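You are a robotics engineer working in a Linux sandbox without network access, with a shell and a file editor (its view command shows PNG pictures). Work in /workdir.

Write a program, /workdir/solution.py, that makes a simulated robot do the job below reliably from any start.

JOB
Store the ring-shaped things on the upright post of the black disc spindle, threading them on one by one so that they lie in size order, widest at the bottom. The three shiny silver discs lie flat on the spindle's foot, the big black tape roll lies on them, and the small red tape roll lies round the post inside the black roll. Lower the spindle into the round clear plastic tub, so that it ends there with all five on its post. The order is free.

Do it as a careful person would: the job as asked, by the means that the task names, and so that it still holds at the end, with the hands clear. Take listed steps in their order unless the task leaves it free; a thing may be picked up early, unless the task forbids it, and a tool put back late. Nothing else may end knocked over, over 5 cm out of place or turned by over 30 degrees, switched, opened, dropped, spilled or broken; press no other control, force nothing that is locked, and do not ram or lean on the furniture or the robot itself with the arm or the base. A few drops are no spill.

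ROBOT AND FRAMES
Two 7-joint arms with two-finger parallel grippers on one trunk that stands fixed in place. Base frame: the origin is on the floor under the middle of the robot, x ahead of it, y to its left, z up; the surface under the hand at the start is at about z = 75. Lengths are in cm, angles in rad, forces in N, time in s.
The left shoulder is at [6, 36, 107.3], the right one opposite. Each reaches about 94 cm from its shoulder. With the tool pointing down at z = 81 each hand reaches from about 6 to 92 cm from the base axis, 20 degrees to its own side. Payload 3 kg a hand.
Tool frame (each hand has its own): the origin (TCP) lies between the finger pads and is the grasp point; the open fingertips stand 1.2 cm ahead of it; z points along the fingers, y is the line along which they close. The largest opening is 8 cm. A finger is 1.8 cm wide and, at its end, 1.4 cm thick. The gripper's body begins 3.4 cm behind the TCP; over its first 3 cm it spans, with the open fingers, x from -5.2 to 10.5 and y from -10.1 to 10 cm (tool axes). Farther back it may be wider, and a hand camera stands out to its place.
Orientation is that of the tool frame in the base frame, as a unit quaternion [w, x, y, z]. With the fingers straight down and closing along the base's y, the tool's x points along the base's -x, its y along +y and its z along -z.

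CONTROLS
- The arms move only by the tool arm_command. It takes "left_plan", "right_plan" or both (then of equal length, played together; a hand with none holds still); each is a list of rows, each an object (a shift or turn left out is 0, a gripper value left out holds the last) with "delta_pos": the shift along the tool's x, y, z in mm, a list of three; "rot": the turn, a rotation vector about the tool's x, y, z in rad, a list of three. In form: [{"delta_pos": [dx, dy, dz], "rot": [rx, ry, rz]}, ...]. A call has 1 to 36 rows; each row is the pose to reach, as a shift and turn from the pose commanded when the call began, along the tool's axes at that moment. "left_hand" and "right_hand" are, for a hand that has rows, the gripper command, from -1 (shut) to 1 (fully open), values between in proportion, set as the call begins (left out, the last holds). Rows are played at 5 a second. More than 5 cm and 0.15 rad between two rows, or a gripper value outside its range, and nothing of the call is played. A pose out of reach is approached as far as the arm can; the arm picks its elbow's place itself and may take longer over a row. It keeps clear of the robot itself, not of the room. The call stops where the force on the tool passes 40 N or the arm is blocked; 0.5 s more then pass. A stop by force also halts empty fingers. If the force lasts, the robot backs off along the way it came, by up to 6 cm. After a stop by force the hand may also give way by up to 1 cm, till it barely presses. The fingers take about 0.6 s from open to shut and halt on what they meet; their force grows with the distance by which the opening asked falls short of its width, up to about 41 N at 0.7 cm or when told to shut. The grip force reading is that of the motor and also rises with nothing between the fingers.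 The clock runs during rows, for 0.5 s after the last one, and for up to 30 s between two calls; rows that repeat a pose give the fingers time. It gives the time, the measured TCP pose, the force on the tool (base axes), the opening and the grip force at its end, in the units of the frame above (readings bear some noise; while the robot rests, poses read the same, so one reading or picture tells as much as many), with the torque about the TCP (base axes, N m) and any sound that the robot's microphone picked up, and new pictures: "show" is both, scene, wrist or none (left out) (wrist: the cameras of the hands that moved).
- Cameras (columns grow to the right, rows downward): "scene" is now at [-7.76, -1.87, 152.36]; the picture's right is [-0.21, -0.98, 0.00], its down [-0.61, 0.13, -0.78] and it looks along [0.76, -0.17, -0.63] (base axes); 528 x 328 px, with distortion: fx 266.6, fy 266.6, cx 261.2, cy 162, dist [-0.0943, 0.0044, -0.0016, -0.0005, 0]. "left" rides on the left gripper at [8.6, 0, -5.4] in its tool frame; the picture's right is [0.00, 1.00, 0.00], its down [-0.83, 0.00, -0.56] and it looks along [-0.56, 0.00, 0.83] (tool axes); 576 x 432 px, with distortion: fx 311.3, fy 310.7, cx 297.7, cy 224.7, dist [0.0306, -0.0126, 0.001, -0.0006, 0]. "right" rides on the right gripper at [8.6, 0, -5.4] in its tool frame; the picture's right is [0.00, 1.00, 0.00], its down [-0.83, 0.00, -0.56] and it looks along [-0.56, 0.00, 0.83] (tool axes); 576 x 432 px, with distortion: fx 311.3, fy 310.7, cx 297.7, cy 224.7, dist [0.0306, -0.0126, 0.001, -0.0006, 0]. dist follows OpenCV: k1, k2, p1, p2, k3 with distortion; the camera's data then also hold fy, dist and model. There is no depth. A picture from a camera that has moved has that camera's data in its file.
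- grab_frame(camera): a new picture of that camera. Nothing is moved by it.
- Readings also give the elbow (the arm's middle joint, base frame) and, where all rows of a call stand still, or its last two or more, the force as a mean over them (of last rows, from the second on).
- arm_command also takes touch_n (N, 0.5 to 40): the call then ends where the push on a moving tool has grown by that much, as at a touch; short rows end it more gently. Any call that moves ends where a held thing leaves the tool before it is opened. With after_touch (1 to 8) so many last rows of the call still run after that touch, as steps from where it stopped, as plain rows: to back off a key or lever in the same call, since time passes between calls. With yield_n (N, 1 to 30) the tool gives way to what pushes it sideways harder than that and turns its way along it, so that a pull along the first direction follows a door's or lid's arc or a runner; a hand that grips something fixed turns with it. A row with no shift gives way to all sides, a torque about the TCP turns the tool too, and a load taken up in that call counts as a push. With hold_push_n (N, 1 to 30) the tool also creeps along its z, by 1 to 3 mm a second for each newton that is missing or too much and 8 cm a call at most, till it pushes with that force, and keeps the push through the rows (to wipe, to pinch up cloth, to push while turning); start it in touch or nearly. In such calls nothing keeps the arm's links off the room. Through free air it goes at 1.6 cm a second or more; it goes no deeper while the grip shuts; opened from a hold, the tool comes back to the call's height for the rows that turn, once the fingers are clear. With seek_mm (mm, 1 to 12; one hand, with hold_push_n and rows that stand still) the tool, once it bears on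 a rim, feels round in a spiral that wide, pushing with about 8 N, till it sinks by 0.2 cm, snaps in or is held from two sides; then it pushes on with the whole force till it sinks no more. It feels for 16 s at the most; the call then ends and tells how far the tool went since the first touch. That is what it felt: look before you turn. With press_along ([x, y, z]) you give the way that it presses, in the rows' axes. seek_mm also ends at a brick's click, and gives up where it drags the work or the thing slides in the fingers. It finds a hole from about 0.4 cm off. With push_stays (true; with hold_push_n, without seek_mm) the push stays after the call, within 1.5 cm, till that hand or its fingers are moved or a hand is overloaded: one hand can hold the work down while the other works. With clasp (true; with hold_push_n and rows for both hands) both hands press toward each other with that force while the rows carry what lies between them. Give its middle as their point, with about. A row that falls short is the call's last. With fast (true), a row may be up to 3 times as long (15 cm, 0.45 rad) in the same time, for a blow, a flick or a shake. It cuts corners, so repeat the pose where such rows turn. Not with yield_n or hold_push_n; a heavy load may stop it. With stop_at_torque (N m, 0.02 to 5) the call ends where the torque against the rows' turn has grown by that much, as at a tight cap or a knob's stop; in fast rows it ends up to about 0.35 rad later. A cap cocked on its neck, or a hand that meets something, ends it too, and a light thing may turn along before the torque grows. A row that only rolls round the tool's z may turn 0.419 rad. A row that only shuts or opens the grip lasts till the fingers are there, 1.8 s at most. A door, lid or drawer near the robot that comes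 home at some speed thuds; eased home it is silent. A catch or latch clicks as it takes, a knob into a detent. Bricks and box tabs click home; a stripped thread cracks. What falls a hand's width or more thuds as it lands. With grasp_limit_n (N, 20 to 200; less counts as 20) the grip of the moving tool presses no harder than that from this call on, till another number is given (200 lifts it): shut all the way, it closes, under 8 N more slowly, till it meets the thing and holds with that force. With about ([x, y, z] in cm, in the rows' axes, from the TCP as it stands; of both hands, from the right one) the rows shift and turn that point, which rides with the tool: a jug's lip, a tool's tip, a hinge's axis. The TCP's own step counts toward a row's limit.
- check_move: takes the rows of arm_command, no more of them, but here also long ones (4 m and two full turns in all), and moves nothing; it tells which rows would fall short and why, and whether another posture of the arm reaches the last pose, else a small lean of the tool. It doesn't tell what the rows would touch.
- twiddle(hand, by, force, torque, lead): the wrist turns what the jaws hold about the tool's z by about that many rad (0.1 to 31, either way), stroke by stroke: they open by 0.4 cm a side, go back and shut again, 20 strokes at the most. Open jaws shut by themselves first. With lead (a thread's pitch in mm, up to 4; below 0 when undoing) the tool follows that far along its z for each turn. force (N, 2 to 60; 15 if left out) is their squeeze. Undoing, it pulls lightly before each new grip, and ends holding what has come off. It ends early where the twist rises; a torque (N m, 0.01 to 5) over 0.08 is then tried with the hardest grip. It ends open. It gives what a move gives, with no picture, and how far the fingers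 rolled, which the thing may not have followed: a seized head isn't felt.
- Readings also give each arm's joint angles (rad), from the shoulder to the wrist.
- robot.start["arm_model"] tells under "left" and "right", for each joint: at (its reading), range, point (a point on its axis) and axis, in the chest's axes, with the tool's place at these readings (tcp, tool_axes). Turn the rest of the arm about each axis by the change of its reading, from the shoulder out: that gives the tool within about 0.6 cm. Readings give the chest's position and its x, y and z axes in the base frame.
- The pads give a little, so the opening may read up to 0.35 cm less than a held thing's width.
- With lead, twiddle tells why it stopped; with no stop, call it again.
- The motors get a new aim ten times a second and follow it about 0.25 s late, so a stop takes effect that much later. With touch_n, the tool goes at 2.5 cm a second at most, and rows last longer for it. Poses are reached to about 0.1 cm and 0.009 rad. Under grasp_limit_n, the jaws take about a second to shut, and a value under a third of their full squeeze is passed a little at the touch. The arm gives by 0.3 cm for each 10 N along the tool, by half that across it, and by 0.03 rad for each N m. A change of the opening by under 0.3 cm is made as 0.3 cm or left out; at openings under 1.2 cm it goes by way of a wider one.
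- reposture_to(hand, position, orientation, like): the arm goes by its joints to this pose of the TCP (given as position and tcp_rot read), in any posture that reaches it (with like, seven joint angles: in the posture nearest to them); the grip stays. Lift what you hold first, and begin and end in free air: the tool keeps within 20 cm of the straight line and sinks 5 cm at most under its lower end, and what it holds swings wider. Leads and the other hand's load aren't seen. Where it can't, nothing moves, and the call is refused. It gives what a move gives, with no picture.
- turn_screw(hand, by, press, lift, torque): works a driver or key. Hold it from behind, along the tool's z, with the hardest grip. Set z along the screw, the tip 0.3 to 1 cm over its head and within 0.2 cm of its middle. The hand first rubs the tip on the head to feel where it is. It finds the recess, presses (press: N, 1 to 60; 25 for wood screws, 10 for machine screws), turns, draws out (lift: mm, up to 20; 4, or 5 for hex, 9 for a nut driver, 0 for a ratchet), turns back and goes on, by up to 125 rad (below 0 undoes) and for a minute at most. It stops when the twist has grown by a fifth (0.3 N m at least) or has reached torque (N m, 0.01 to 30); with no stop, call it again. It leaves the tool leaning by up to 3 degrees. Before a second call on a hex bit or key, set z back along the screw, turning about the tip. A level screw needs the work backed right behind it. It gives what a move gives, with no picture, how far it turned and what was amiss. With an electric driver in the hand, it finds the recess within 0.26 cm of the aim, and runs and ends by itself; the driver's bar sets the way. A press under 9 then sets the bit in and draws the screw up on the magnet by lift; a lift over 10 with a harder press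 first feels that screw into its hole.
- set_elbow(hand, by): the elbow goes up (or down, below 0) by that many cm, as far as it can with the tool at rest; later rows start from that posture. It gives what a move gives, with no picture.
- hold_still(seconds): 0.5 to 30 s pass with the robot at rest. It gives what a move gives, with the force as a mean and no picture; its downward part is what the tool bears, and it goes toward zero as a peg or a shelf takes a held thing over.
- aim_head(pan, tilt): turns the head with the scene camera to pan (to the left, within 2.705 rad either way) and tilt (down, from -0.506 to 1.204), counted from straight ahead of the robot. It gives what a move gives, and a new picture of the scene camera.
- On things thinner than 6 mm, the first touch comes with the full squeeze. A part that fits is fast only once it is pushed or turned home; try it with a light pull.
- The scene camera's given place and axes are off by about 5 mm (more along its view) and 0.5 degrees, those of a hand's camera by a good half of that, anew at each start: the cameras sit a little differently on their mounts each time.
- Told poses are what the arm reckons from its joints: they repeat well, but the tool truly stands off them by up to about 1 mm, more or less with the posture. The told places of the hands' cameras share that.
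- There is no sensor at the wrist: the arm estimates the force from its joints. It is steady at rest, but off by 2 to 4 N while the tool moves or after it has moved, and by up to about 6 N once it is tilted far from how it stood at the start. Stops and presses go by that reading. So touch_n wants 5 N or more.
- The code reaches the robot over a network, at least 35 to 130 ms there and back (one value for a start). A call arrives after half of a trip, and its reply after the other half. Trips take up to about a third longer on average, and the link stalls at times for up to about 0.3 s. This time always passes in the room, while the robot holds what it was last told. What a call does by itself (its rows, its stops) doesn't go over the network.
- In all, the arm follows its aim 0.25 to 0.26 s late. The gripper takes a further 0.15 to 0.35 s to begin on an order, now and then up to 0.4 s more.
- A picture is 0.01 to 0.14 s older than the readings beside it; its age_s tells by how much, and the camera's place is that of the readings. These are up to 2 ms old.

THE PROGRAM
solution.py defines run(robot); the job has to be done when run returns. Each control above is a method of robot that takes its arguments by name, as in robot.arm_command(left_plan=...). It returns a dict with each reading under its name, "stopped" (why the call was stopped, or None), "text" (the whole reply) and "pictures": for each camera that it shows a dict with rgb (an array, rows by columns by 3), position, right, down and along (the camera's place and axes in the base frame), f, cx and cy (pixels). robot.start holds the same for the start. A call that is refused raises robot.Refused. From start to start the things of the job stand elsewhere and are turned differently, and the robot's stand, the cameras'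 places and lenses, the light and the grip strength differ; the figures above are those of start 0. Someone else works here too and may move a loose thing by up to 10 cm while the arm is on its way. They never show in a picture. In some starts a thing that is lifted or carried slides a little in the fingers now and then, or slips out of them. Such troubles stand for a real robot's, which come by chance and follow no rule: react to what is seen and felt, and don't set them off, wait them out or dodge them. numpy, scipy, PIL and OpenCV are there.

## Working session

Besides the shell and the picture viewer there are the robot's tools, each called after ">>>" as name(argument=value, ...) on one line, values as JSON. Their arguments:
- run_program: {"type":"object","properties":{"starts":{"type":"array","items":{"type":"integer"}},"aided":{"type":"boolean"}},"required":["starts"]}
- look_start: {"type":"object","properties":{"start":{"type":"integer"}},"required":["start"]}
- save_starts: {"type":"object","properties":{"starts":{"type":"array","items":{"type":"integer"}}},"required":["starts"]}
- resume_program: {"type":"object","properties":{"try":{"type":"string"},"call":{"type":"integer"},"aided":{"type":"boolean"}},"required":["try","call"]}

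Start 0 reads:
clock: 0.0
left_position: [45.74, 24.29, 110.8]
left_tcp_rot: [0.0, 0.0, 1.0, 0.0]
left_wrist_force: [0.0, 0.0, 0.0]
left_moment: [0.0, 0.0, 0.0]
left_gripper_width: 8.01
left_gripper_force: 0.1
left_joint angles: [0.11, -0.442, 0.159, 2.421, 0.073, 1.159, 0.223]
left_elbow: [-0.19, 35.4, 139.4]
right_position: [59.13, -17.33, 108.38]
right_tcp_rot: [0.001, -0.001, 1.0, 0.0]
right_wrist_force: [0.0, 0.0, 0.0]
right_moment: [0.0, 0.0, 0.0]
right_gripper_width: 8.01
right_gripper_force: 0.0
right_joint angles: [0.26, 0.037, 0.079, 1.991, -0.003, 1.114, 0.339]
right_elbow: [14.89, -32.99, 138.6]
chest position: [0.0, 0.01, 107.27]
chest axes: [[1.0, -0.0002, 0.0], [0.0002, 1.0, 0.0], [0.0, 0.0, 1.0]]
head pan, tilt: [-0.215, 0.681]
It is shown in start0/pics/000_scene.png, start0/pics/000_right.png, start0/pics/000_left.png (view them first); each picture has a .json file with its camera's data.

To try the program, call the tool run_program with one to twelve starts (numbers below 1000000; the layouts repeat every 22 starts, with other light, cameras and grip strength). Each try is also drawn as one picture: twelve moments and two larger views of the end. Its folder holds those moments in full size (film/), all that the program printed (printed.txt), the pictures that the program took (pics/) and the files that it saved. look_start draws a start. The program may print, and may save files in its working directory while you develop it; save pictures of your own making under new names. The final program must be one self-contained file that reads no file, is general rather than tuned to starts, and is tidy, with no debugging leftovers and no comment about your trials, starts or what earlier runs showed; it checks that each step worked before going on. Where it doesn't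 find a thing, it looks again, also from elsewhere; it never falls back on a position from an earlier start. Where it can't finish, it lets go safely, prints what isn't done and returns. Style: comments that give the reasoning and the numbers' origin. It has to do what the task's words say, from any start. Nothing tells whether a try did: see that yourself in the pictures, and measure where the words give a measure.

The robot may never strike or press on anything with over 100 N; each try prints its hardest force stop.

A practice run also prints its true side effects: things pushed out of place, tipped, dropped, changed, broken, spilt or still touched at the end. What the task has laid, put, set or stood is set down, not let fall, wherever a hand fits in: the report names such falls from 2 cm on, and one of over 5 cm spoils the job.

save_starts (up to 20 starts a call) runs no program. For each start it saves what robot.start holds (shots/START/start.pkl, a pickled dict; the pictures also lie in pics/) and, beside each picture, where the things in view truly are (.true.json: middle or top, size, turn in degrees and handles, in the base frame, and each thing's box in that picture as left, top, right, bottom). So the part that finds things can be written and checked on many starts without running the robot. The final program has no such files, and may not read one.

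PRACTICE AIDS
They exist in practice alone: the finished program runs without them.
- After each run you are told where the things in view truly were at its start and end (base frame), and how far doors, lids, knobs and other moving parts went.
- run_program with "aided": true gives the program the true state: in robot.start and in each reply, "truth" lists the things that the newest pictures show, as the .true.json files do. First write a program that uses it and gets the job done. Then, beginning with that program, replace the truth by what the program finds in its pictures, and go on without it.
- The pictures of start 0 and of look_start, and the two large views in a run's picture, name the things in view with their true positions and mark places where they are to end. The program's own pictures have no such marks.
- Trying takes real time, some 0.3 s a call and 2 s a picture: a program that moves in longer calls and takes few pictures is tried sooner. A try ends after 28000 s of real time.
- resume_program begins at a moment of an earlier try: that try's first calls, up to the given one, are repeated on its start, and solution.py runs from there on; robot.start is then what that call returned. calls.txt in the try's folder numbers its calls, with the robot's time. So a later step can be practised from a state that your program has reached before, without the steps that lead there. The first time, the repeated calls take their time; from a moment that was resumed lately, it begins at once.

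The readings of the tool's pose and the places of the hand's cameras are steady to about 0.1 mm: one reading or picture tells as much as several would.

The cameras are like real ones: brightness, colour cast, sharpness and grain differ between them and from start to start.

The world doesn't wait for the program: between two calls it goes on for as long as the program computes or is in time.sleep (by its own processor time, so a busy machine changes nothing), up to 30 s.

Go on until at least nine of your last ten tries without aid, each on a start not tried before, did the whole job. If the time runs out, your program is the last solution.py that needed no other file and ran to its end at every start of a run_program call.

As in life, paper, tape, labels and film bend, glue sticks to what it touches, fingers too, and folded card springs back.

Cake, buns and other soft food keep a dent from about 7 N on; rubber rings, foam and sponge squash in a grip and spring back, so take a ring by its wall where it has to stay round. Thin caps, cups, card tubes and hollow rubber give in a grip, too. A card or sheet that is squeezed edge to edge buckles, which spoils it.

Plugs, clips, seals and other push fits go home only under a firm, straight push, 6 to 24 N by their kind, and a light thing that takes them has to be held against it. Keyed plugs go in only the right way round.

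```bash
cd /workdir; ls -laR . | head -50; cat start0/pics/*.json; nproc; free -g; python3 -c "import cv2, scipy, numpy; print(cv2.__version__, scipy.__version__, numpy.__version__)"
```

```text
.:
total 16
drwxr-xr-x  4 agent agent 4096 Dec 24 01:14 .
drwxr-xr-x 22 root  root  4096 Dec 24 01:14 ..
drwxr-xr-x  2 agent agent 4096 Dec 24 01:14 pics
drwxr-xr-x  3 agent agent 4096 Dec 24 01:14 start0

./pics:
total 8
drwxr-xr-x 2 agent agent 4096 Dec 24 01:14 .
drwxr-xr-x 4 agent agent 4096 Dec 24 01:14 ..

./start0:
total 12
drwxr-xr-x 3 agent agent 4096 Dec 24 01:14 .
drwxr-xr-x 4 agent agent 4096 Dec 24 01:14 ..
drwxr-xr-x 2 agent agent 4096 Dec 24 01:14 pics

./start0/pics:
total 896
drwxr-xr-x 2 agent agent   4096 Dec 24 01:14 .
drwxr-xr-x 3 agent agent   4096 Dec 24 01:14 ..
-rw-r--r-- 1 agent agent    272 Jan  1  1970 000_left.json
-rw-r--r-- 1 agent agent 312686 Jan  1  1970 000_left.png
-rw-r--r-- 1 agent agent    273 Jan  1  1970 000_right.json
-rw-r--r-- 1 agent agent 338656 Jan  1  1970 000_right.png
-rw-r--r-- 1 agent agent    276 Jan  1  1970 000_scene.json
-rw-r--r-- 1 agent agent 240478 Jan  1  1970 000_scene.png
{"position": [37.1, 24.21, 116.15], "right": [0.0017, 1.0, -0.0003], "down": [0.8267, -0.0011, 0.5627], "along": [0.5627, -0.0013, -0.8267], "f": 311.3, "cx": 297.7, "cy": 224.7, "fy": 310.7, "dist": [0.0306, -0.0126, 0.001, -0.0006, 0], "model": "radial", "age_s": 0.115}{"position": [50.5, -17.33, 113.79], "right": [-0.0003, 1.0, -0.0005], "down": [0.8258, 0.0005, 0.5639], "along": [0.5639, -0.0002, -0.8258], "f": 311.3, "cx": 297.7, "cy": 224.7, "fy": 310.7, "dist": [0.0306, -0.0126, 0.001, -0.0006, 0], "model": "radial", "age_s": 0.104}{"position": [-7.76, -1.87, 152.36], "right": [-0.2126, -0.9771, 0.0], "down": [-0.615, 0.1338, -0.7771], "along":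 [0.7593, -0.1652, -0.6294], "f": 266.6, "cx": 261.2, "cy": 162.0, "fy": 266.6, "dist": [-0.0943, 0.0044, -0.0016, -0.0005, 0], "model": "radial", "age_s": 0.099}2
               total        used        free      shared  buff/cache   available
Mem:               3           0           3           0           0           3
Swap:              0           0           0
4.12.0 1.16.1 2.3.5
```

View /workdir/start0/pics/000_scene.png

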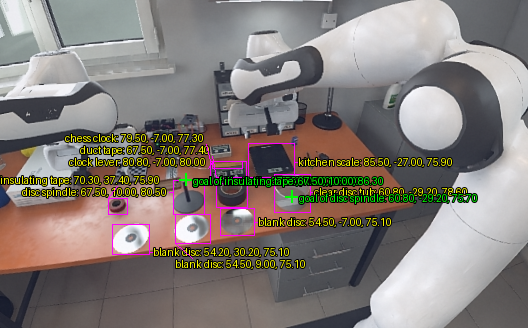

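View /workdir/start0/pics/000_right.png

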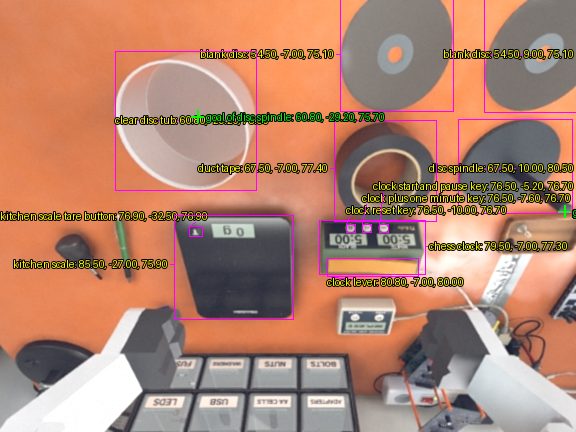

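View /workdir/start0/pics/000_left.png

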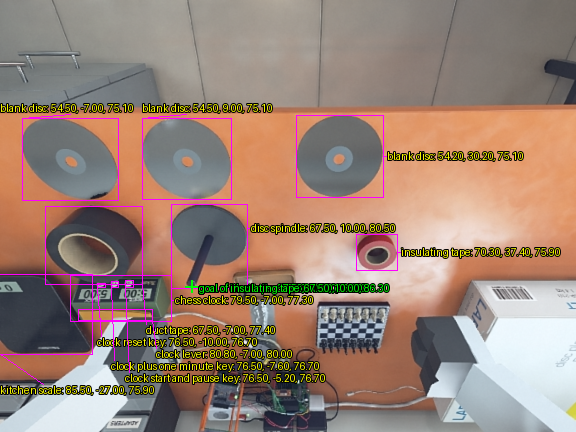

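>>> save_starts(starts=[0,1,2,3,4,5,6,7,8,9,10,11,12,13,14,15,16,17,18,19])

```text
shots/0: start.pkl, pics/000_scene.true.json, pics/000_right.true.json, pics/000_left.true.json
shots/1: start.pkl, pics/000_scene.true.json, pics/000_right.true.json, pics/000_left.true.json
shots/2: start.pkl, pics/000_scene.true.json, pics/000_right.true.json, pics/000_left.true.json
shots/3: start.pkl, pics/000_scene.true.json, pics/000_right.true.json, pics/000_left.true.json
shots/4: start.pkl, pics/000_scene.true.json, pics/000_right.true.json, pics/000_left.true.json
shots/5: start.pkl, pics/000_scene.true.json, pics/000_right.true.json, pics/000_left.true.json
shots/6: start.pkl, pics/000_scene.true.json, pics/000_right.true.json, pics/000_left.true.json
shots/7: start.pkl, pics/000_scene.true.json, pics/000_right.true.json, pics/000_left.true.json
shots/8: start.pkl, pics/000_scene.true.json, pics/000_right.true.json, pics/000_left.true.json
shots/9: start.pkl, pics/000_scene.true.json, pics/000_right.true.json, pics/000_left.true.json
shots/10: start.pkl, pics/000_scene.true.json, pics/000_right.true.json, pics/000_left.true.json
shots/11: start.pkl, pics/000_scene.true.json, pics/000_right.true.json, pics/000_left.true.json
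shots/12: start.pkl, pics/000_scene.true.json, pics/000_right.true.json, pics/000_left.true.json
shots/13: start.pkl, pics/000_scene.true.json, pics/000_right.true.json, pics/000_left.true.json
shots/14: start.pkl, pics/000_scene.true.json, pics/000_right.true.json, pics/000_left.true.json
shots/15: start.pkl, pics/000_scene.true.json, pics/000_right.true.json, pics/000_left.true.json
shots/16: start.pkl, pics/000_scene.true.json, pics/000_right.true.json, pics/000_left.true.json
shots/17: start.pkl, pics/000_scene.true.json, pics/000_right.true.json, pics/000_left.true.json
shots/18: start.pkl, pics/000_scene.true.json, pics/000_right.true.json, pics/000_left.true.json
shots/19: start.pkl, pics/000_scene.true.json, pics/000_right.true.json, pics/000_left.true.json
```

```bash
cd /workdir; ls -R shots | head -30; cat shots/0/pics/*.true.json | head -300
```

```text
shots:
0
1
10
11
12
13
14
15
16
17
18
19
2
3
4
5
6
7
8
9

shots/0:
pics
start.pkl

shots/0/pics:
000_left.json
000_left.png
000_left.true.json
{"time_s": 0.0, "things": [{"name": "blank disc", "centre": [54.2, 30.2, 75.1], "size": [12.0, 11.8, 0.1], "yaw": 116.0, "tilt": 0, "foot_top_z": [75.0, 75.1], "box": [296, 115, 383, 197]}, {"name": "disc spindle", "centre": [67.5, 10.0, 80.5], "size": [12.1, 12.1, 11.0], "yaw": -90.0, "tilt": 0, "foot_top_z": [75.0, 86.0], "box": [171, 204, 247, 288]}, {"name": "blank disc", "centre": [54.5, 9.0, 75.1], "size": [12.0, 11.8, 0.1], "yaw": -90.0, "tilt": 0, "foot_top_z": [75.0, 75.1], "box": [142, 118, 231, 199]}, {"name": "blank disc", "centre": [54.5, -7.0, 75.1], "size": [12.0, 11.8, 0.1], "yaw": -90.0, "tilt": 0, "foot_top_z": [75.0, 75.1], "box": [22, 118, 118, 200]}, {"name": "duct tape", "centre": [67.5, -7.0, 77.4], "size": [11.5, 11.5, 4.8], "yaw": -90.0, "tilt":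 0, "foot_top_z": [75.0, 79.8], "box": [45, 206, 142, 284]}, {"name": "insulating tape", "centre": [70.3, 37.4, 75.9], "size": [6.2, 6.2, 1.9], "yaw": -172.0, "tilt": 0, "foot_top_z": [75.0, 76.9], "box": [356, 234, 397, 270]}, {"name": "clear disc tub", "centre": [60.8, -29.2, 78.6], "size": [13.0, 13.0, 7.3], "yaw": -142.0, "tilt": 0, "foot_top_z": [75.0, 82.3]}, {"name": "clock reset key", "centre": [76.5, -10.0, 76.7], "handles": [[76.3, -10.0, 76.7]], "moves": "slides", "axis": [0.87, 0.0, -0.5], "now": -0.0, "shut_open": [0.0, 0.2], "box": [97, 283, 105, 287]}, {"name": "clock lever", "centre": [80.8, -7.0, 80.0], "handles": [[80.8, -2.3, 80.7], [80.8, -11.9, 80.1]], "moves": "turns", "axis": [1.0, 0.0, 0.0], "pivot": [80.8, -7.0, 79.7], "now": 3.5, "shut_open": [-4.0, 4.0], "box": [78, 309, 152, 320]}, {"name": "clock plus one minute key", "centre": [76.5, -7.6, 76.7], "handles": [[76.3, -7.6, 76.7]], "moves": "slides", "axis": [0.87, 0.0, -0.5], "now": -0.0, "shut_open": [0.0, 0.2], "box": [111, 281, 118, 287]}, {"name": "clock start and pause key", "centre": [76.5, -5.2, 76.7], "handles": [[76.3, -5.2, 76.7]], "moves": "slides", "axis": [0.87, 0.0, -0.5], "now": -0.0, "shut_open": [0.0, 0.2], "box": [125, 280, 133, 287]}, {"name": "chess clock", "centre": [79.5, -7.0, 77.3], "size": [14.4, 7.0, 4.6], "yaw": -90.0, "tilt": 0, "foot_top_z": [75.0, 79.6], "box": [70, 275, 171, 321]}, {"name": "kitchen scale tare button", "centre": [76.9, -32.5, 76.9], "handles": [[76.9, -32.5, 77.1]], "moves": "slides", "axis": [0.0, 0.0, -1.0], "now": -0.0, "shut_open": [0.0, 0.2]}, {"name": "kitchen scale", "centre": [85.5, -27.0, 75.9], "size": [17.0, 22.0, 1.8], "yaw": -90.0, "tilt": 0, "foot_top_z": [75.0, 76.8], "box": [-6, 274, 92, 354]}]}{"time_s": 0.0, "things": [{"name":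 "blank disc", "centre": [54.2, 30.2, 75.1], "size": [12.0, 11.8, 0.1], "yaw": 116.0, "tilt": 0, "foot_top_z": [75.0, 75.1]}, {"name": "disc spindle", "centre": [67.5, 10.0, 80.5], "size": [12.1, 12.1, 11.0], "yaw": -90.0, "tilt": 0, "foot_top_z": [75.0, 86.0], "box": [458, 119, 572, 213]}, {"name": "blank disc", "centre": [54.5, 9.0, 75.1], "size": [12.0, 11.8, 0.1], "yaw": -90.0, "tilt": 0, "foot_top_z": [75.0, 75.1], "box": [484, -2, 600, 112]}, {"name": "blank disc", "centre": [54.5, -7.0, 75.1], "size": [12.0, 11.8, 0.1], "yaw": -90.0, "tilt": 0, "foot_top_z": [75.0, 75.1], "box": [340, -2, 453, 111]}, {"name": "duct tape", "centre": [67.5, -7.0, 77.4], "size": [11.5, 11.5, 4.8], "yaw": -90.0, "tilt": 0, "foot_top_z": [75.0, 79.8], "box": [334, 120, 436, 221]}, {"name": "insulating tape", "centre": [70.3, 37.4, 75.9], "size": [6.2, 6.2, 1.9], "yaw": -172.0, "tilt": 0, "foot_top_z": [75.0, 76.9]}, {"name": "clear disc tub", "centre": [60.8, -29.2, 78.6], "size": [13.0, 13.0, 7.3], "yaw": -142.0, "tilt": 0, "foot_top_z": [75.0, 82.3], "box": [115, 51, 256, 190]}, {"name": "clock reset key", "centre": [76.5, -10.0, 76.7], "handles": [[76.3, -10.0, 76.7]], "moves": "slides", "axis": [0.87, 0.0, -0.5], "now": -0.0, "shut_open": [0.0, 0.2], "box": [346, 224, 355, 232]}, {"name": "clock lever", "centre": [80.8, -7.0, 80.0], "handles": [[80.8, -2.3, 80.7], [80.8, -11.9, 80.1]], "moves": "turns", "axis": [1.0, 0.0, 0.0], "pivot": [80.8, -7.0, 79.7], "now": 3.5, "shut_open": [-4.0, 4.0], "box": [327, 258, 418, 276]}, {"name": "clock plus one minute key", "centre": [76.5, -7.6, 76.7], "handles": [[76.3, -7.6, 76.7]], "moves": "slides", "axis": [0.87, 0.0, -0.5], "now": -0.0, "shut_open": [0.0, 0.2], "box": [362, 224, 371, 232]}, {"name": "clock start and pause key", "centre":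 [76.5, -5.2, 76.7], "handles": [[76.3, -5.2, 76.7]], "moves": "slides", "axis": [0.87, 0.0, -0.5], "now": -0.0, "shut_open": [0.0, 0.2], "box": [379, 224, 388, 232]}, {"name": "chess clock", "centre": [79.5, -7.0, 77.3], "size": [14.4, 7.0, 4.6], "yaw": -90.0, "tilt": 0, "foot_top_z": [75.0, 79.6], "box": [319, 220, 425, 274]}, {"name": "kitchen scale tare button", "centre": [76.9, -32.5, 76.9], "handles": [[76.9, -32.5, 77.1]], "moves": "slides", "axis": [0.0, 0.0, -1.0], "now": -0.0, "shut_open": [0.0, 0.2], "box": [189, 226, 202, 236]}, {"name": "kitchen scale", "centre": [85.5, -27.0, 75.9], "size": [17.0, 22.0, 1.8], "yaw": -90.0, "tilt": 0, "foot_top_z": [75.0, 76.8], "box": [174, 215, 293, 319]}]}{"time_s": 0.0, "things": [{"name": "blank disc", "centre": [54.2, 30.2, 75.1], "size": [12.0, 11.8, 0.1], "yaw": 116.0, "tilt": 0, "foot_top_z": [75.0, 75.1], "box": [112, 224, 149, 254]}, {"name": "disc spindle", "centre": [67.5, 10.0, 80.5], "size": [12.1, 12.1, 11.0], "yaw": -90.0, "tilt": 0, "foot_top_z": [75.0, 86.0], "box": [173, 180, 204, 214]}, {"name": "blank disc", "centre": [54.5, 9.0, 75.1], "size": [12.0, 11.8, 0.1], "yaw": -90.0, "tilt": 0, "foot_top_z": [75.0, 75.1], "box": [175, 214, 210, 243]}, {"name": "blank disc", "centre": [54.5, -7.0, 75.1], "size": [12.0, 11.8, 0.1], "yaw": -90.0, "tilt": 0, "foot_top_z": [75.0, 75.1], "box": [220, 208, 254, 235]}, {"name": "duct tape", "centre": [67.5, -7.0, 77.4], "size": [11.5, 11.5, 4.8], "yaw": -90.0, "tilt": 0, "foot_top_z": [75.0, 79.8], "box": [216, 177, 247, 207]}, {"name": "insulating tape", "centre": [70.3, 37.4, 75.9], "size": [6.2, 6.2, 1.9], "yaw": -172.0, "tilt": 0, "foot_top_z": [75.0, 76.9], "box": [108, 198, 127, 214]}, {"name": "clear disc tub", "centre": [60.8, -29.2, 78.6], "size": [13.0, 13.0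, 7.3], "yaw": -142.0, "tilt": 0, "foot_top_z": [75.0, 82.3], "box": [274, 174, 310, 212]}, {"name": "clock reset key", "centre": [76.5, -10.0, 76.7], "handles": [[76.3, -10.0, 76.7]], "moves": "slides", "axis": [0.87, 0.0, -0.5], "now": -0.0, "shut_open": [0.0, 0.2]}, {"name": "clock lever", "centre": [80.8, -7.0, 80.0], "handles": [[80.8, -2.3, 80.7], [80.8, -11.9, 80.1]], "moves": "turns", "axis": [1.0, 0.0, 0.0], "pivot": [80.8, -7.0, 79.7], "now": 3.5, "shut_open": [-4.0, 4.0], "box": [212, 161, 242, 168]}, {"name": "clock plus one minute key", "centre": [76.5, -7.6, 76.7], "handles": [[76.3, -7.6, 76.7]], "moves": "slides", "axis": [0.87, 0.0, -0.5], "now": -0.0, "shut_open": [0.0, 0.2]}, {"name": "clock start and pause key", "centre": [76.5, -5.2, 76.7], "handles": [[76.3, -5.2, 76.7]], "moves": "slides", "axis": [0.87, 0.0, -0.5], "now": -0.0, "shut_open": [0.0, 0.2]}, {"name": "chess clock", "centre": [79.5, -7.0, 77.3], "size": [14.4, 7.0, 4.6], "yaw": -90.0, "tilt": 0, "foot_top_z": [75.0, 79.6], "box": [210, 161, 246, 183]}, {"name": "kitchen scale tare button", "centre": [76.9, -32.5, 76.9], "handles": [[76.9, -32.5, 77.1]], "moves": "slides", "axis": [0.0, 0.0, -1.0], "now": -0.0, "shut_open": [0.0, 0.2]}, {"name": "kitchen scale", "centre": [85.5, -27.0, 75.9], "size": [17.0, 22.0, 1.8], "yaw": -90.0, "tilt": 0, "foot_top_z": [75.0, 76.8], "box": [248, 143, 294, 177]}]}
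```

>>> save_starts(starts=[20,21,22,23,24,25])

```text
shots/20: start.pkl, pics/000_scene.true.json, pics/000_right.true.json, pics/000_left.true.json
shots/21: start.pkl, pics/000_scene.true.json, pics/000_right.true.json, pics/000_left.true.json
shots/22: start.pkl, pics/000_scene.true.json, pics/000_right.true.json, pics/000_left.true.json
shots/23: start.pkl, pics/000_scene.true.json, pics/000_right.true.json, pics/000_left.true.json
shots/24: start.pkl, pics/000_scene.true.json, pics/000_right.true.json, pics/000_left.true.json
shots/25: start.pkl, pics/000_scene.true.json, pics/000_right.true.json, pics/000_left.true.json
```

```bash
cd /workdir; cat > lay.py <<'E'
import json,pickle,sys
for s in range(26):
    st=pickle.load(open(f'shots/{s}/start.pkl','rb'))
    t=json.load(open(f'shots/{s}/pics/000_scene.true.json'))['things']
    print(s,'L',st['left_position'],'R',st['right_position'],'head',st.get('head pan, tilt'), 'chest',st['chest position'])
    print('   ','; '.join(f"{x['name'].split()[-2][:4]}{x['name'].split()[-1][:4]} {x['centre'][0]},{x['centre'][1]},{x['foot_top_z'][0]}"+(f" {x['size']}" if s<4 or 'tape' in x['name'] or 'tub' in x['name'] or 'spin' in x['name'] else '') for x in sorted(t,key=lambda x:x['name']) if 'size' in x))
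E
python3 lay.py; python3 -c "
import pickle
s=pickle.load(open('/workdir/shots/0/start.pkl','rb'))
for k,v in s.items():
    if k=='pictures': print({c:{kk:(vv if kk!='rgb' else vv.shape) for kk,vv in p.items()} for c,p in v.items()})
    elif k!='text': print(k,v)
"
```

```text
0 L [45.74, 24.29, 110.8] R [59.13, -17.33, 108.38] head [-0.215, 0.681] chest [0.0, 0.01, 107.27]
    blandisc 54.2,30.2,75.0 [12.0, 11.8, 0.1]; blandisc 54.5,9.0,75.0 [12.0, 11.8, 0.1]; blandisc 54.5,-7.0,75.0 [12.0, 11.8, 0.1]; chescloc 79.5,-7.0,75.0 [14.4, 7.0, 4.6]; disctub 60.8,-29.2,75.0 [13.0, 13.0, 7.3]; discspin 67.5,10.0,75.0 [12.1, 12.1, 11.0]; ducttape 67.5,-7.0,75.0 [11.5, 11.5, 4.8]; insutape 70.3,37.4,75.0 [6.2, 6.2, 1.9]; kitcscal 85.5,-27.0,75.0 [17.0, 22.0, 1.8]
1 L [48.14, 26.58, 109.69] R [53.64, -16.68, 116.42] head [0.049, 0.782] chest [0.0, -0.0, 107.3]
    blandisc 50.6,29.0,75.0 [12.0, 11.8, 0.1]; blandisc 49.5,9.0,75.0 [12.0, 11.8, 0.1]; blandisc 49.5,-7.0,75.0 [12.0, 11.8, 0.1]; disctub 50.8,-25.8,75.0 [13.0, 13.0, 7.3]; discspin 62.5,10.0,75.0 [12.1, 12.1, 11.0]; ducttape 62.5,-7.0,75.0 [11.5, 11.5, 4.8]; insutape 64.9,52.0,75.0 [6.2, 6.2, 1.9]; blacquee 74.7,14.7,75.4 [1.2, 1.2, 2.2]; whitquee 72.2,15.5,75.4 [1.2, 1.2, 2.2]; piectray 73.2,18.5,75.0 [11.0, 6.5, 1.4]
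2 L [56.72, 23.32, 109.13] R [58.36, -24.98, 110.52] head [-0.23, 0.658] chest [-0.01, -0.0, 107.3]
    blandisc 59.0,25.7,75.0 [12.0, 11.8, 0.1]; blandisc 59.5,4.0,75.0 [12.0, 11.8, 0.1]; blandisc 57.5,-9.5,75.0 [12.0, 11.8, 0.1]; chescloc 84.5,-12.0,75.0 [14.4, 7.0, 4.6]; disctub 59.2,-37.7,75.0 [13.0, 13.0, 7.3]; discspin 72.5,5.0,75.0 [12.1, 12.1, 11.0]; ducttape 71.0,-20.4,75.0 [11.5, 11.5, 4.8]; insutape 78.3,43.1,75.0 [6.2, 6.2, 1.9]; whitquee 82.2,10.5,75.4 [1.2, 1.2, 2.2]; piectray 83.2,13.5,75.0 [11.0, 6.5, 1.4]
3 L [54.53, 15.43, 110.81] R [47.43, -27.4, 117.63] head [-0.056, 0.812] chest [-0.02, 0.0, 107.32]
    blandisc 58.8,26.3,75.0 [12.0, 11.8, 0.1]; blandisc 54.5,-1.0,75.0 [12.0, 11.8, 0.1]; blandisc 53.2,-15.2,75.0 [12.0, 11.8, 0.1]; disctub 54.9,-35.9,75.0 [13.0, 13.0, 7.3]; discspin 67.5,0.0,75.0 [12.1, 12.1, 11.0]; ducttape 68.6,-18.4,75.0 [11.5, 11.5, 4.8]; insutape 62.5,39.3,75.0 [6.2, 6.2, 1.9]; blacquee 79.7,4.7,75.4 [1.2, 1.2, 2.2]; whitquee 77.2,5.5,75.4 [1.2, 1.2, 2.2]; piectray 78.2,8.5,75.0 [11.0, 6.5, 1.4]
4 L [60.6, 13.65, 110.8] R [51.01, -32.4, 111.19] head [-0.328, 0.738] chest [-0.02, -0.0, 107.32]
    blandisc 62.5,15.3,75.0; blandisc 54.5,-1.0,75.0; blandisc 54.5,-17.0,75.0; disctub 61.2,-39.5,75.0 [13.0, 13.0, 7.3]; discspin 67.5,0.0,75.0 [12.1, 12.1, 11.0]; ducttape 67.5,-17.0,75.0 [11.5, 11.5, 4.8]; insutape 63.2,27.8,75.0 [6.2, 6.2, 1.9]; blacquee 79.7,4.7,75.4; whitquee 77.2,5.5,75.4; whitbish 84.6,22.7,76.1; whitking 84.6,24.2,76.1; whitknig 84.6,21.1,76.1; whitpawn 86.1,19.6,76.1; whitquee 84.6,25.8,76.1; whitrook 84.6,19.6,76.1; piectray 78.2,8.5,75.0
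5 L [56.66, 20.84, 107.48] R [51.76, -23.64, 108.84] head [-0.089, 0.965] chest [0.01, -0.02, 107.28]
    blandisc 49.8,29.9,75.0; blandisc 48.0,11.3,75.0; blandisc 47.3,-2.9,75.0; disctub 59.9,-27.3,75.0 [13.0, 13.0, 7.3]; discspin 62.5,5.0,75.0 [12.1, 12.1, 11.0]; ducttape 62.5,-12.0,75.0 [11.5, 11.5, 4.8]; insutape 65.2,24.9,75.0 [6.2, 6.2, 1.9]; blacquee 74.7,9.7,75.4; whitquee 72.2,10.5,75.4; whitbish 79.6,27.7,76.1; whitking 79.6,29.2,76.1; whitknig 79.6,26.1,76.1; whitrook 79.6,24.6,76.1; piectray 73.2,13.5,75.0
6 L [58.36, 22.79, 111.85] R [58.56, -16.15, 110.91] head [-0.056, 0.595] chest [0.0, -0.01, 107.3]
    blandisc 55.9,30.4,75.0; blandisc 53.4,11.2,75.0; blandisc 54.5,-7.0,75.0; chescloc 79.5,-7.0,75.0; disctub 56.0,-33.5,75.0 [13.0, 13.0, 7.3]; discspin 67.5,10.0,75.0 [12.1, 12.1, 11.0]; ducttape 67.5,-7.0,75.0 [11.5, 11.5, 4.8]; insutape 70.8,49.4,75.0 [6.2, 6.2, 1.9]; blacquee 79.7,14.7,75.4; whitquee 77.2,15.5,75.4; piectray 78.2,18.5,75.0
7 L [56.94, 21.81, 111.39] R [47.69, -24.11, 109.01] head [-0.307, 0.724] chest [0.0, 0.01, 107.3]
    blandisc 58.2,11.5,75.0; blandisc 58.7,-1.8,75.0; blandisc 59.5,-17.0,75.0; disctub 68.7,-41.1,75.0 [13.0, 13.0, 7.3]; discspin 72.5,0.0,75.0 [12.1, 12.1, 11.0]; ducttape 72.5,-17.0,75.0 [11.5, 11.5, 4.8]; insutape 66.3,36.1,75.0 [6.2, 6.2, 1.9]
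8 L [56.98, 26.09, 108.74] R [63.77, -25.94, 113.06] head [-0.166, 0.616] chest [-0.01, -0.0, 107.31]
    blandisc 59.5,20.0,75.0; blandisc 59.5,4.0,75.0; blandisc 57.6,-15.4,75.0; chescloc 84.5,-12.0,75.0; disctub 64.8,-31.4,75.0 [13.0, 13.0, 7.3]; discspin 72.5,5.0,75.0 [12.1, 12.1, 11.0]; ducttape 72.6,-14.6,75.0 [11.5, 11.5, 4.8]; insutape 71.5,27.5,75.0 [6.2, 6.2, 1.9]; whitquee 82.2,10.5,75.4; piectray 83.2,13.5,75.0
9 L [56.2, 18.78, 117.82] R [48.38, -20.25, 110.82] head [0.058, 0.691] chest [0.01, 0.01, 107.31]
    blandisc 56.8,21.8,75.0; blandisc 54.5,4.0,75.0; blandisc 54.5,-12.0,75.0; disctub 60.2,-29.1,75.0 [13.0, 13.0, 7.3]; discspin 67.5,5.0,75.0 [12.1, 12.1, 11.0]; ducttape 68.1,-13.2,75.0 [11.5, 11.5, 4.8]; insutape 52.5,33.3,75.0 [6.2, 6.2, 1.9]
10 L [59.11, 27.72, 113.87] R [57.61, -23.79, 111.5] head [-0.126, 0.848] chest [-0.0, -0.01, 107.28]
    blandisc 60.8,29.2,75.0; blandisc 59.5,4.0,75.0; blandisc 59.5,-12.0,75.0; disctub 64.8,-40.5,75.0 [13.0, 13.0, 7.3]; discspin 72.5,5.0,75.0 [12.1, 12.1, 11.0]; ducttape 72.5,-12.0,75.0 [11.5, 11.5, 4.8]; insutape 76.0,46.6,75.0 [6.2, 6.2, 1.9]
11 L [56.61, 24.24, 107.93] R [49.78, -23.3, 109.86] head [0.059, 0.883] chest [0.0, 0.01, 107.3]
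    blandisc 60.7,16.7,75.0; blandisc 59.5,-1.0,75.0; blandisc 59.5,-17.0,75.0; disctub 65.2,-39.1,75.0 [13.0, 13.0, 7.3]; discspin 72.5,0.0,75.0 [12.1, 12.1, 11.0]; ducttape 72.5,-17.0,75.0 [11.5, 11.5, 4.8]; insutape 74.1,35.6,75.0 [6.2, 6.2, 1.9]; whitquee 82.2,5.5,75.4; piectray 83.2,8.5,75.0
12 L [59.42, 16.02, 108.82] R [54.94, -30.1, 110.52] head [-0.012, 0.962] chest [0.0, 0.01, 107.29]
    blandisc 50.6,22.2,75.0; blandisc 49.5,4.0,75.0; blandisc 49.5,-12.0,75.0; disctub 57.8,-39.5,75.0 [13.0, 13.0, 7.3]; discspin 62.5,5.0,75.0 [12.1, 12.1, 11.0]; ducttape 61.9,-9.2,75.0 [11.5, 11.5, 4.8]; insutape 56.1,36.6,75.0 [6.2, 6.2, 1.9]; blacquee 74.7,9.7,75.4; whitquee 72.2,10.5,75.4; whitbish 79.6,27.7,76.1; whitking 79.6,29.2,76.1; whitknig 79.6,26.1,76.1; whitpawn 81.1,24.6,76.1; whitrook 79.6,24.6,76.1; piectray 73.2,13.5,75.0
13 L [48.51, 16.73, 109.8] R [50.89, -25.11, 109.3] head [-0.209, 0.67] chest [-0.01, 0.01, 107.3]
    blandisc 61.4,25.5,75.0; blandisc 59.5,-1.0,75.0; blandisc 59.5,-17.0,75.0; disctub 59.3,-36.5,75.0 [13.0, 13.0, 7.3]; discspin 72.5,0.0,75.0 [12.1, 12.1, 11.0]; ducttape 72.5,-17.0,75.0 [11.5, 11.5, 4.8]; insutape 75.2,35.6,75.0 [6.2, 6.2, 1.9]
14 L [47.75, 20.67, 117.63] R [57.53, -26.56, 108.1] head [-0.19, 0.908] chest [0.02, 0.01, 107.3]
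    blandisc 54.4,31.9,75.0; blandisc 54.5,4.0,75.0; blandisc 54.5,-12.0,75.0; chescloc 79.5,-12.0,75.0; disctub 56.0,-31.3,75.0 [13.0, 13.0, 7.3]; discspin 67.5,5.0,75.0 [12.1, 12.1, 11.0]; ducttape 67.5,-12.0,75.0 [11.5, 11.5, 4.8]; insutape 66.5,38.1,75.0 [6.2, 6.2, 1.9]; kitcscal 85.5,-32.0,75.0
15 L [49.35, 19.27, 110.06] R [65.39, -18.51, 117.95] head [-0.04, 0.747] chest [0.0, -0.01, 107.3]
    blandisc 54.3,32.5,75.0; blandisc 54.5,9.0,75.0; blandisc 54.5,-7.0,75.0; chescloc 79.5,-7.0,75.0; disctub 61.5,-25.6,75.0 [13.0, 13.0, 7.3]; discspin 67.5,10.0,75.0 [12.1, 12.1, 11.0]; ducttape 67.5,-7.0,75.0 [11.5, 11.5, 4.8]; insutape 68.2,29.9,75.0 [6.2, 6.2, 1.9]; whitquee 77.2,15.5,75.4
16 L [48.77, 18.84, 114.71] R [55.39, -30.79, 116.56] head [-0.155, 0.895] chest [0.0, 0.0, 107.29]
    blandisc 56.4,24.1,75.0; blandisc 54.5,4.0,75.0; blandisc 52.8,-9.6,75.0; disctub 54.8,-35.7,75.0 [13.0, 13.0, 7.3]; discspin 67.5,5.0,75.0 [12.1, 12.1, 11.0]; ducttape 67.5,-12.0,75.0 [11.5, 11.5, 4.8]; insutape 71.1,27.2,75.0 [6.2, 6.2, 1.9]
17 L [51.91, 21.06, 110.03] R [63.87, -28.16, 110.72] head [-0.124, 0.747] chest [-0.0, 0.0, 107.31]
    blandisc 59.9,31.7,75.0; blandisc 59.5,4.0,75.0; blandisc 59.5,-12.0,75.0; chescloc 84.5,-12.0,75.0; disctub 69.4,-32.7,75.0 [13.0, 13.0, 7.3]; discspin 72.5,5.0,75.0 [12.1, 12.1, 11.0]; ducttape 72.5,-12.0,75.0 [11.5, 11.5, 4.8]; insutape 78.2,29.6,75.0 [6.2, 6.2, 1.9]; kitcscal 90.5,-32.0,75.0
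18 L [48.8, 25.0, 115.77] R [57.33, -15.81, 113.01] head [-0.044, 0.724] chest [-0.0, -0.01, 107.3]
    blandisc 55.6,29.3,75.0; blandisc 53.3,7.1,75.0; blandisc 54.5,-7.0,75.0; chescloc 79.5,-7.0,75.0; disctub 62.3,-22.6,75.0 [13.0, 13.0, 7.3]; discspin 67.5,10.0,75.0 [12.1, 12.1, 11.0]; ducttape 67.5,-7.0,75.0 [11.5, 11.5, 4.8]; insutape 69.5,50.6,75.0 [6.2, 6.2, 1.9]
19 L [54.27, 18.45, 109.72] R [65.92, -22.82, 115.12] head [0.232, 0.911] chest [-0.01, 0.0, 107.3]
    blandisc 58.0,21.9,75.0; blandisc 54.5,4.0,75.0; blandisc 54.5,-12.0,75.0; chescloc 79.5,-12.0,75.0; disctub 56.8,-30.5,75.0 [13.0, 13.0, 7.3]; discspin 67.5,5.0,75.0 [12.1, 12.1, 11.0]; ducttape 67.5,-12.0,75.0 [11.5, 11.5, 4.8]; insutape 56.8,43.3,75.0 [6.2, 6.2, 1.9]; blacquee 79.7,9.7,75.4; whitquee 77.2,10.5,75.4; piectray 78.2,13.5,75.0
20 L [47.57, 19.84, 111.4] R [52.76, -23.43, 109.12] head [0.052, 0.735] chest [-0.0, -0.0, 107.29]
    blandisc 48.8,23.9,75.0; blandisc 47.9,-0.8,75.0; blandisc 49.5,-17.0,75.0; chescloc 74.5,-17.0,75.0; disctub 57.4,-33.5,75.0 [13.0, 13.0, 7.3]; discspin 62.5,0.0,75.0 [12.1, 12.1, 11.0]; ducttape 62.5,-17.0,75.0 [11.5, 11.5, 4.8]; insutape 64.1,35.3,75.0 [6.2, 6.2, 1.9]
21 L [65.21, 19.25, 110.01] R [58.24, -28.29, 107.53] head [-0.269, 0.923] chest [-0.0, -0.01, 107.31]
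    blandisc 48.6,27.4,75.0; blandisc 48.4,2.1,75.0; blandisc 49.5,-12.0,75.0; disctub 50.0,-32.5,75.0 [13.0, 13.0, 7.3]; discspin 62.5,5.0,75.0 [12.1, 12.1, 11.0]; ducttape 62.5,-12.0,75.0 [11.5, 11.5, 4.8]; insutape 67.4,30.7,75.0 [6.2, 6.2, 1.9]; blacquee 74.7,9.7,75.4; whitquee 72.2,10.5,75.4; whitknig 79.6,26.1,76.1; whitrook 79.6,24.6,76.1; piectray 73.2,13.5,75.0
22 L [52.29, 25.02, 111.49] R [62.47, -18.27, 111.35] head [-0.161, 0.658] chest [0.01, 0.02, 107.3]
    blandisc 54.2,30.2,75.0; blandisc 54.5,9.0,75.0; blandisc 54.5,-7.0,75.0; chescloc 79.5,-7.0,75.0; disctub 60.8,-29.2,75.0 [13.0, 13.0, 7.3]; discspin 67.5,10.0,75.0 [12.1, 12.1, 11.0]; ducttape 67.5,-7.0,75.0 [11.5, 11.5, 4.8]; insutape 70.3,37.4,75.0 [6.2, 6.2, 1.9]; kitcscal 85.5,-27.0,75.0; whitquee 77.2,15.5,75.4; piectray 78.2,18.5,75.0
23 L [47.9, 20.62, 116.52] R [55.7, -20.73, 117.28] head [0.138, 0.873] chest [-0.01, -0.0, 107.3]
    blandisc 50.6,29.0,75.0; blandisc 49.5,9.0,75.0; blandisc 49.5,-7.0,75.0; disctub 50.8,-25.8,75.0 [13.0, 13.0, 7.3]; discspin 62.5,10.0,75.0 [12.1, 12.1, 11.0]; ducttape 62.5,-7.0,75.0 [11.5, 11.5, 4.8]; insutape 64.9,52.0,75.0 [6.2, 6.2, 1.9]
24 L [61.3, 30.37, 107.87] R [51.56, -17.94, 108.08] head [-0.021, 0.791] chest [-0.01, -0.01, 107.3]
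    blandisc 59.0,25.7,75.0; blandisc 59.5,4.0,75.0; blandisc 57.5,-9.5,75.0; disctub 59.2,-37.7,75.0 [13.0, 13.0, 7.3]; discspin 72.5,5.0,75.0 [12.1, 12.1, 11.0]; ducttape 71.0,-20.4,75.0 [11.5, 11.5, 4.8]; insutape 78.3,43.1,75.0 [6.2, 6.2, 1.9]; whitbish 89.6,32.3,76.1; whitbish 89.6,27.7,76.1; whitking 89.6,29.2,76.1; whitknig 89.5,33.8,76.1; whitknig 89.6,26.1,76.1; whitquee 89.6,30.8,76.1; whitrook 89.6,35.4,76.1; whitrook 89.6,24.6,76.1; piectray 83.2,13.5,75.0
25 L [60.87, 21.82, 110.59] R [45.37, -25.66, 107.71] head [-0.267, 0.871] chest [-0.01, 0.01, 107.33]
    blandisc 58.8,26.3,75.0; blandisc 54.5,-1.0,75.0; blandisc 53.2,-15.2,75.0; disctub 54.9,-35.9,75.0 [13.0, 13.0, 7.3]; discspin 67.5,0.0,75.0 [12.1, 12.1, 11.0]; ducttape 68.6,-18.4,75.0 [11.5, 11.5, 4.8]; insutape 62.5,39.3,75.0 [6.2, 6.2, 1.9]; whitquee 77.2,5.5,75.4; whitbish 84.6,22.7,76.1; whitbish 84.6,27.3,76.1; whitking 84.6,24.2,76.1; whitknig 84.6,21.1,76.1; whitknig 84.5,28.8,76.1; whitquee 84.6,25.8,76.1; whitrook 84.6,19.6,76.1; piectray 78.2,8.5,75.0
stopped None
clock 0.0
left_position [45.74, 24.29, 110.8]
left_tcp_rot [0.0, 0.0, 1.0, 0.0]
left_wrist_force [0.0, 0.0, 0.0]
left_moment [0.0, 0.0, 0.0]
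left_gripper_width 8.01
left_gripper_force 0.1
left_joint angles [0.11, -0.442, 0.159, 2.421, 0.073, 1.159, 0.223]
left_elbow [-0.19, 35.4, 139.4]
right_position [59.13, -17.33, 108.38]
right_tcp_rot [0.001, -0.001, 1.0, 0.0]
right_wrist_force [0.0, 0.0, 0.0]
right_moment [0.0, 0.0, 0.0]
right_gripper_width 8.01
right_gripper_force 0.0
right_joint angles [0.26, 0.037, 0.079, 1.991, -0.003, 1.114, 0.339]
right_elbow [14.89, -32.99, 138.6]
chest position [0.0, 0.01, 107.27]
chest axes [[1.0, -0.0002, 0.0], [0.0002, 1.0, 0.0], [0.0, 0.0, 1.0]]
head pan, tilt [-0.215, 0.681]
{'scene': {'position': array([ -7.76,  -1.87, 152.36]), 'right': array([-0.2126, -0.9771,  0.    ]), 'down': array([-0.615 ,  0.1338, -0.7771]), 'along': array([ 0.7593, -0.1652, -0.6294]), 'f': 266.6, 'cx': 261.2, 'cy': 162.0, 'fy': 266.6, 'dist': array([-0.0943,  0.0044, -0.0016, -0.0005,  0.    ]), 'model': 'radial', 'age_s': 0.099, 'rgb': (328, 528, 3)}, 'right': {'position': array([ 50.5 , -17.33, 113.79]), 'right': array([-3.e-04,  1.e+00, -5.e-04]), 'down': array([8.258e-01, 5.000e-04, 5.639e-01]), 'along': array([ 5.639e-01, -2.000e-04, -8.258e-01]), 'f': 311.3, 'cx': 297.7, 'cy': 224.7, 'fy': 310.7, 'dist': array([ 0.0306, -0.0126,  0.001 , -0.0006,  0.    ]), 'model': 'radial', 'age_s': 0.104, 'rgb': (432, 576, 3)}, 'left': {'position': array([ 37.1 ,  24.21, 116.15]), 'right': array([ 1.7e-03,  1.0e+00, -3.0e-04]), 'down': array([ 0.8267, -0.0011,  0.5627]), 'along': array([ 0.5627, -0.0013, -0.8267]), 'f': 311.3, 'cx': 297.7, 'cy': 224.7, 'fy': 310.7, 'dist': array([ 0.0306, -0.0126,  0.001 , -0.0006,  0.    ]), 'model': 'radial', 'age_s': 0.115, 'rgb': (432, 576, 3)}}
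arm_model {'left': {'at': [0.10961, -0.44087, 0.159, 2.42025, 0.07383, 1.15872, 0.2234], 'range': [[-2.86234, 2.86234], [-1.72788, 1.72788], [-2.86234, 2.86234], [0.10472, 3.03687], [-2.86234, 2.86234], [-0.57596, 3.12414], [-3.64774, 2.07694]], 'point': [[6.0, 36.0, 0.0], [6.0, 36.0, 0.0], [-7.4, 37.47, 28.58], [-0.22, 35.37, 32.05], [37.16, 26.23, 24.2], [37.16, 26.23, 24.2], [45.73, 24.28, 13.5]], 'axis': [[0.0, 0.0, -1.0], [0.1093, 0.994, 0.0], [0.4242, -0.0467, -0.9044], [0.2504, 0.9658, 0.0676], [-0.8933, 0.2035, 0.4009], [0.2221, 0.975, 0.0], [0.0003, -0.0001, 1.0]], 'slides': [False, False, False, False, False, False, False], 'tcp': [45.73, 24.28, 3.5], 'tool_axes': [[-1.0, 0.0005, 0.0003], [0.0005, 1.0, 0.0001], [-0.0003, 0.0001, -1.0]]}, 'right': {'at': [0.26093, 0.03648, 0.07819, 1.9909, -0.00367, 1.11317, 0.33947], 'range': [[-2.86234, 2.86234], [-1.72788, 1.72788], [-2.86234, 2.86234], [0.10472, 3.03687], [-2.86234, 2.86234], [-0.57596, 3.12414], [-3.64774, 2.07694]], 'point': [[6.0, -36.0, 0.0], [6.0, -36.0, 0.0], [7.12, -35.7, 31.58], [14.89, -32.96, 31.28], [50.82, -20.26, 21.76], [50.82, -20.26, 21.76], [59.13, -17.32, 11.07]], 'axis': [[0.0, 0.0, 1.0], [-0.2579, 0.9662, 0.0], [0.0353, 0.0094, 0.9993], [-0.3325, 0.9431, 0.0029], [0.8461, 0.2997, -0.4408], [-0.3341, 0.9425, -0.0005], [0.0012, -0.0001, -1.0]], 'slides': [False, False, False, False, False, False, False], 'tcp': [59.14, -17.33, 1.07], 'tool_axes': [[-1.0, -0.0012, -0.0012], [-0.0012, 1.0, -0.0001], [0.0012, -0.0001, -1.0]]}}
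```

```bash
cd /workdir; mkdir -p my; python3 - <<'E'
import cv2,numpy as np
rows=[]
for s in [0,1,2]:
    ims=[cv2.imread(f'shots/{s}/pics/000_{c}.png') for c in ['left','right']]
    rows.append(np.hstack(ims))
cv2.imwrite('my/a.png',np.vstack(rows))
im=cv2.imread('shots/1/pics/000_scene.png'); cv2.imwrite('my/b.png',cv2.resize(im,None,fx=2.5,fy=2.5,interpolation=cv2.INTER_CUBIC))
E
```

```text
(no output)
```

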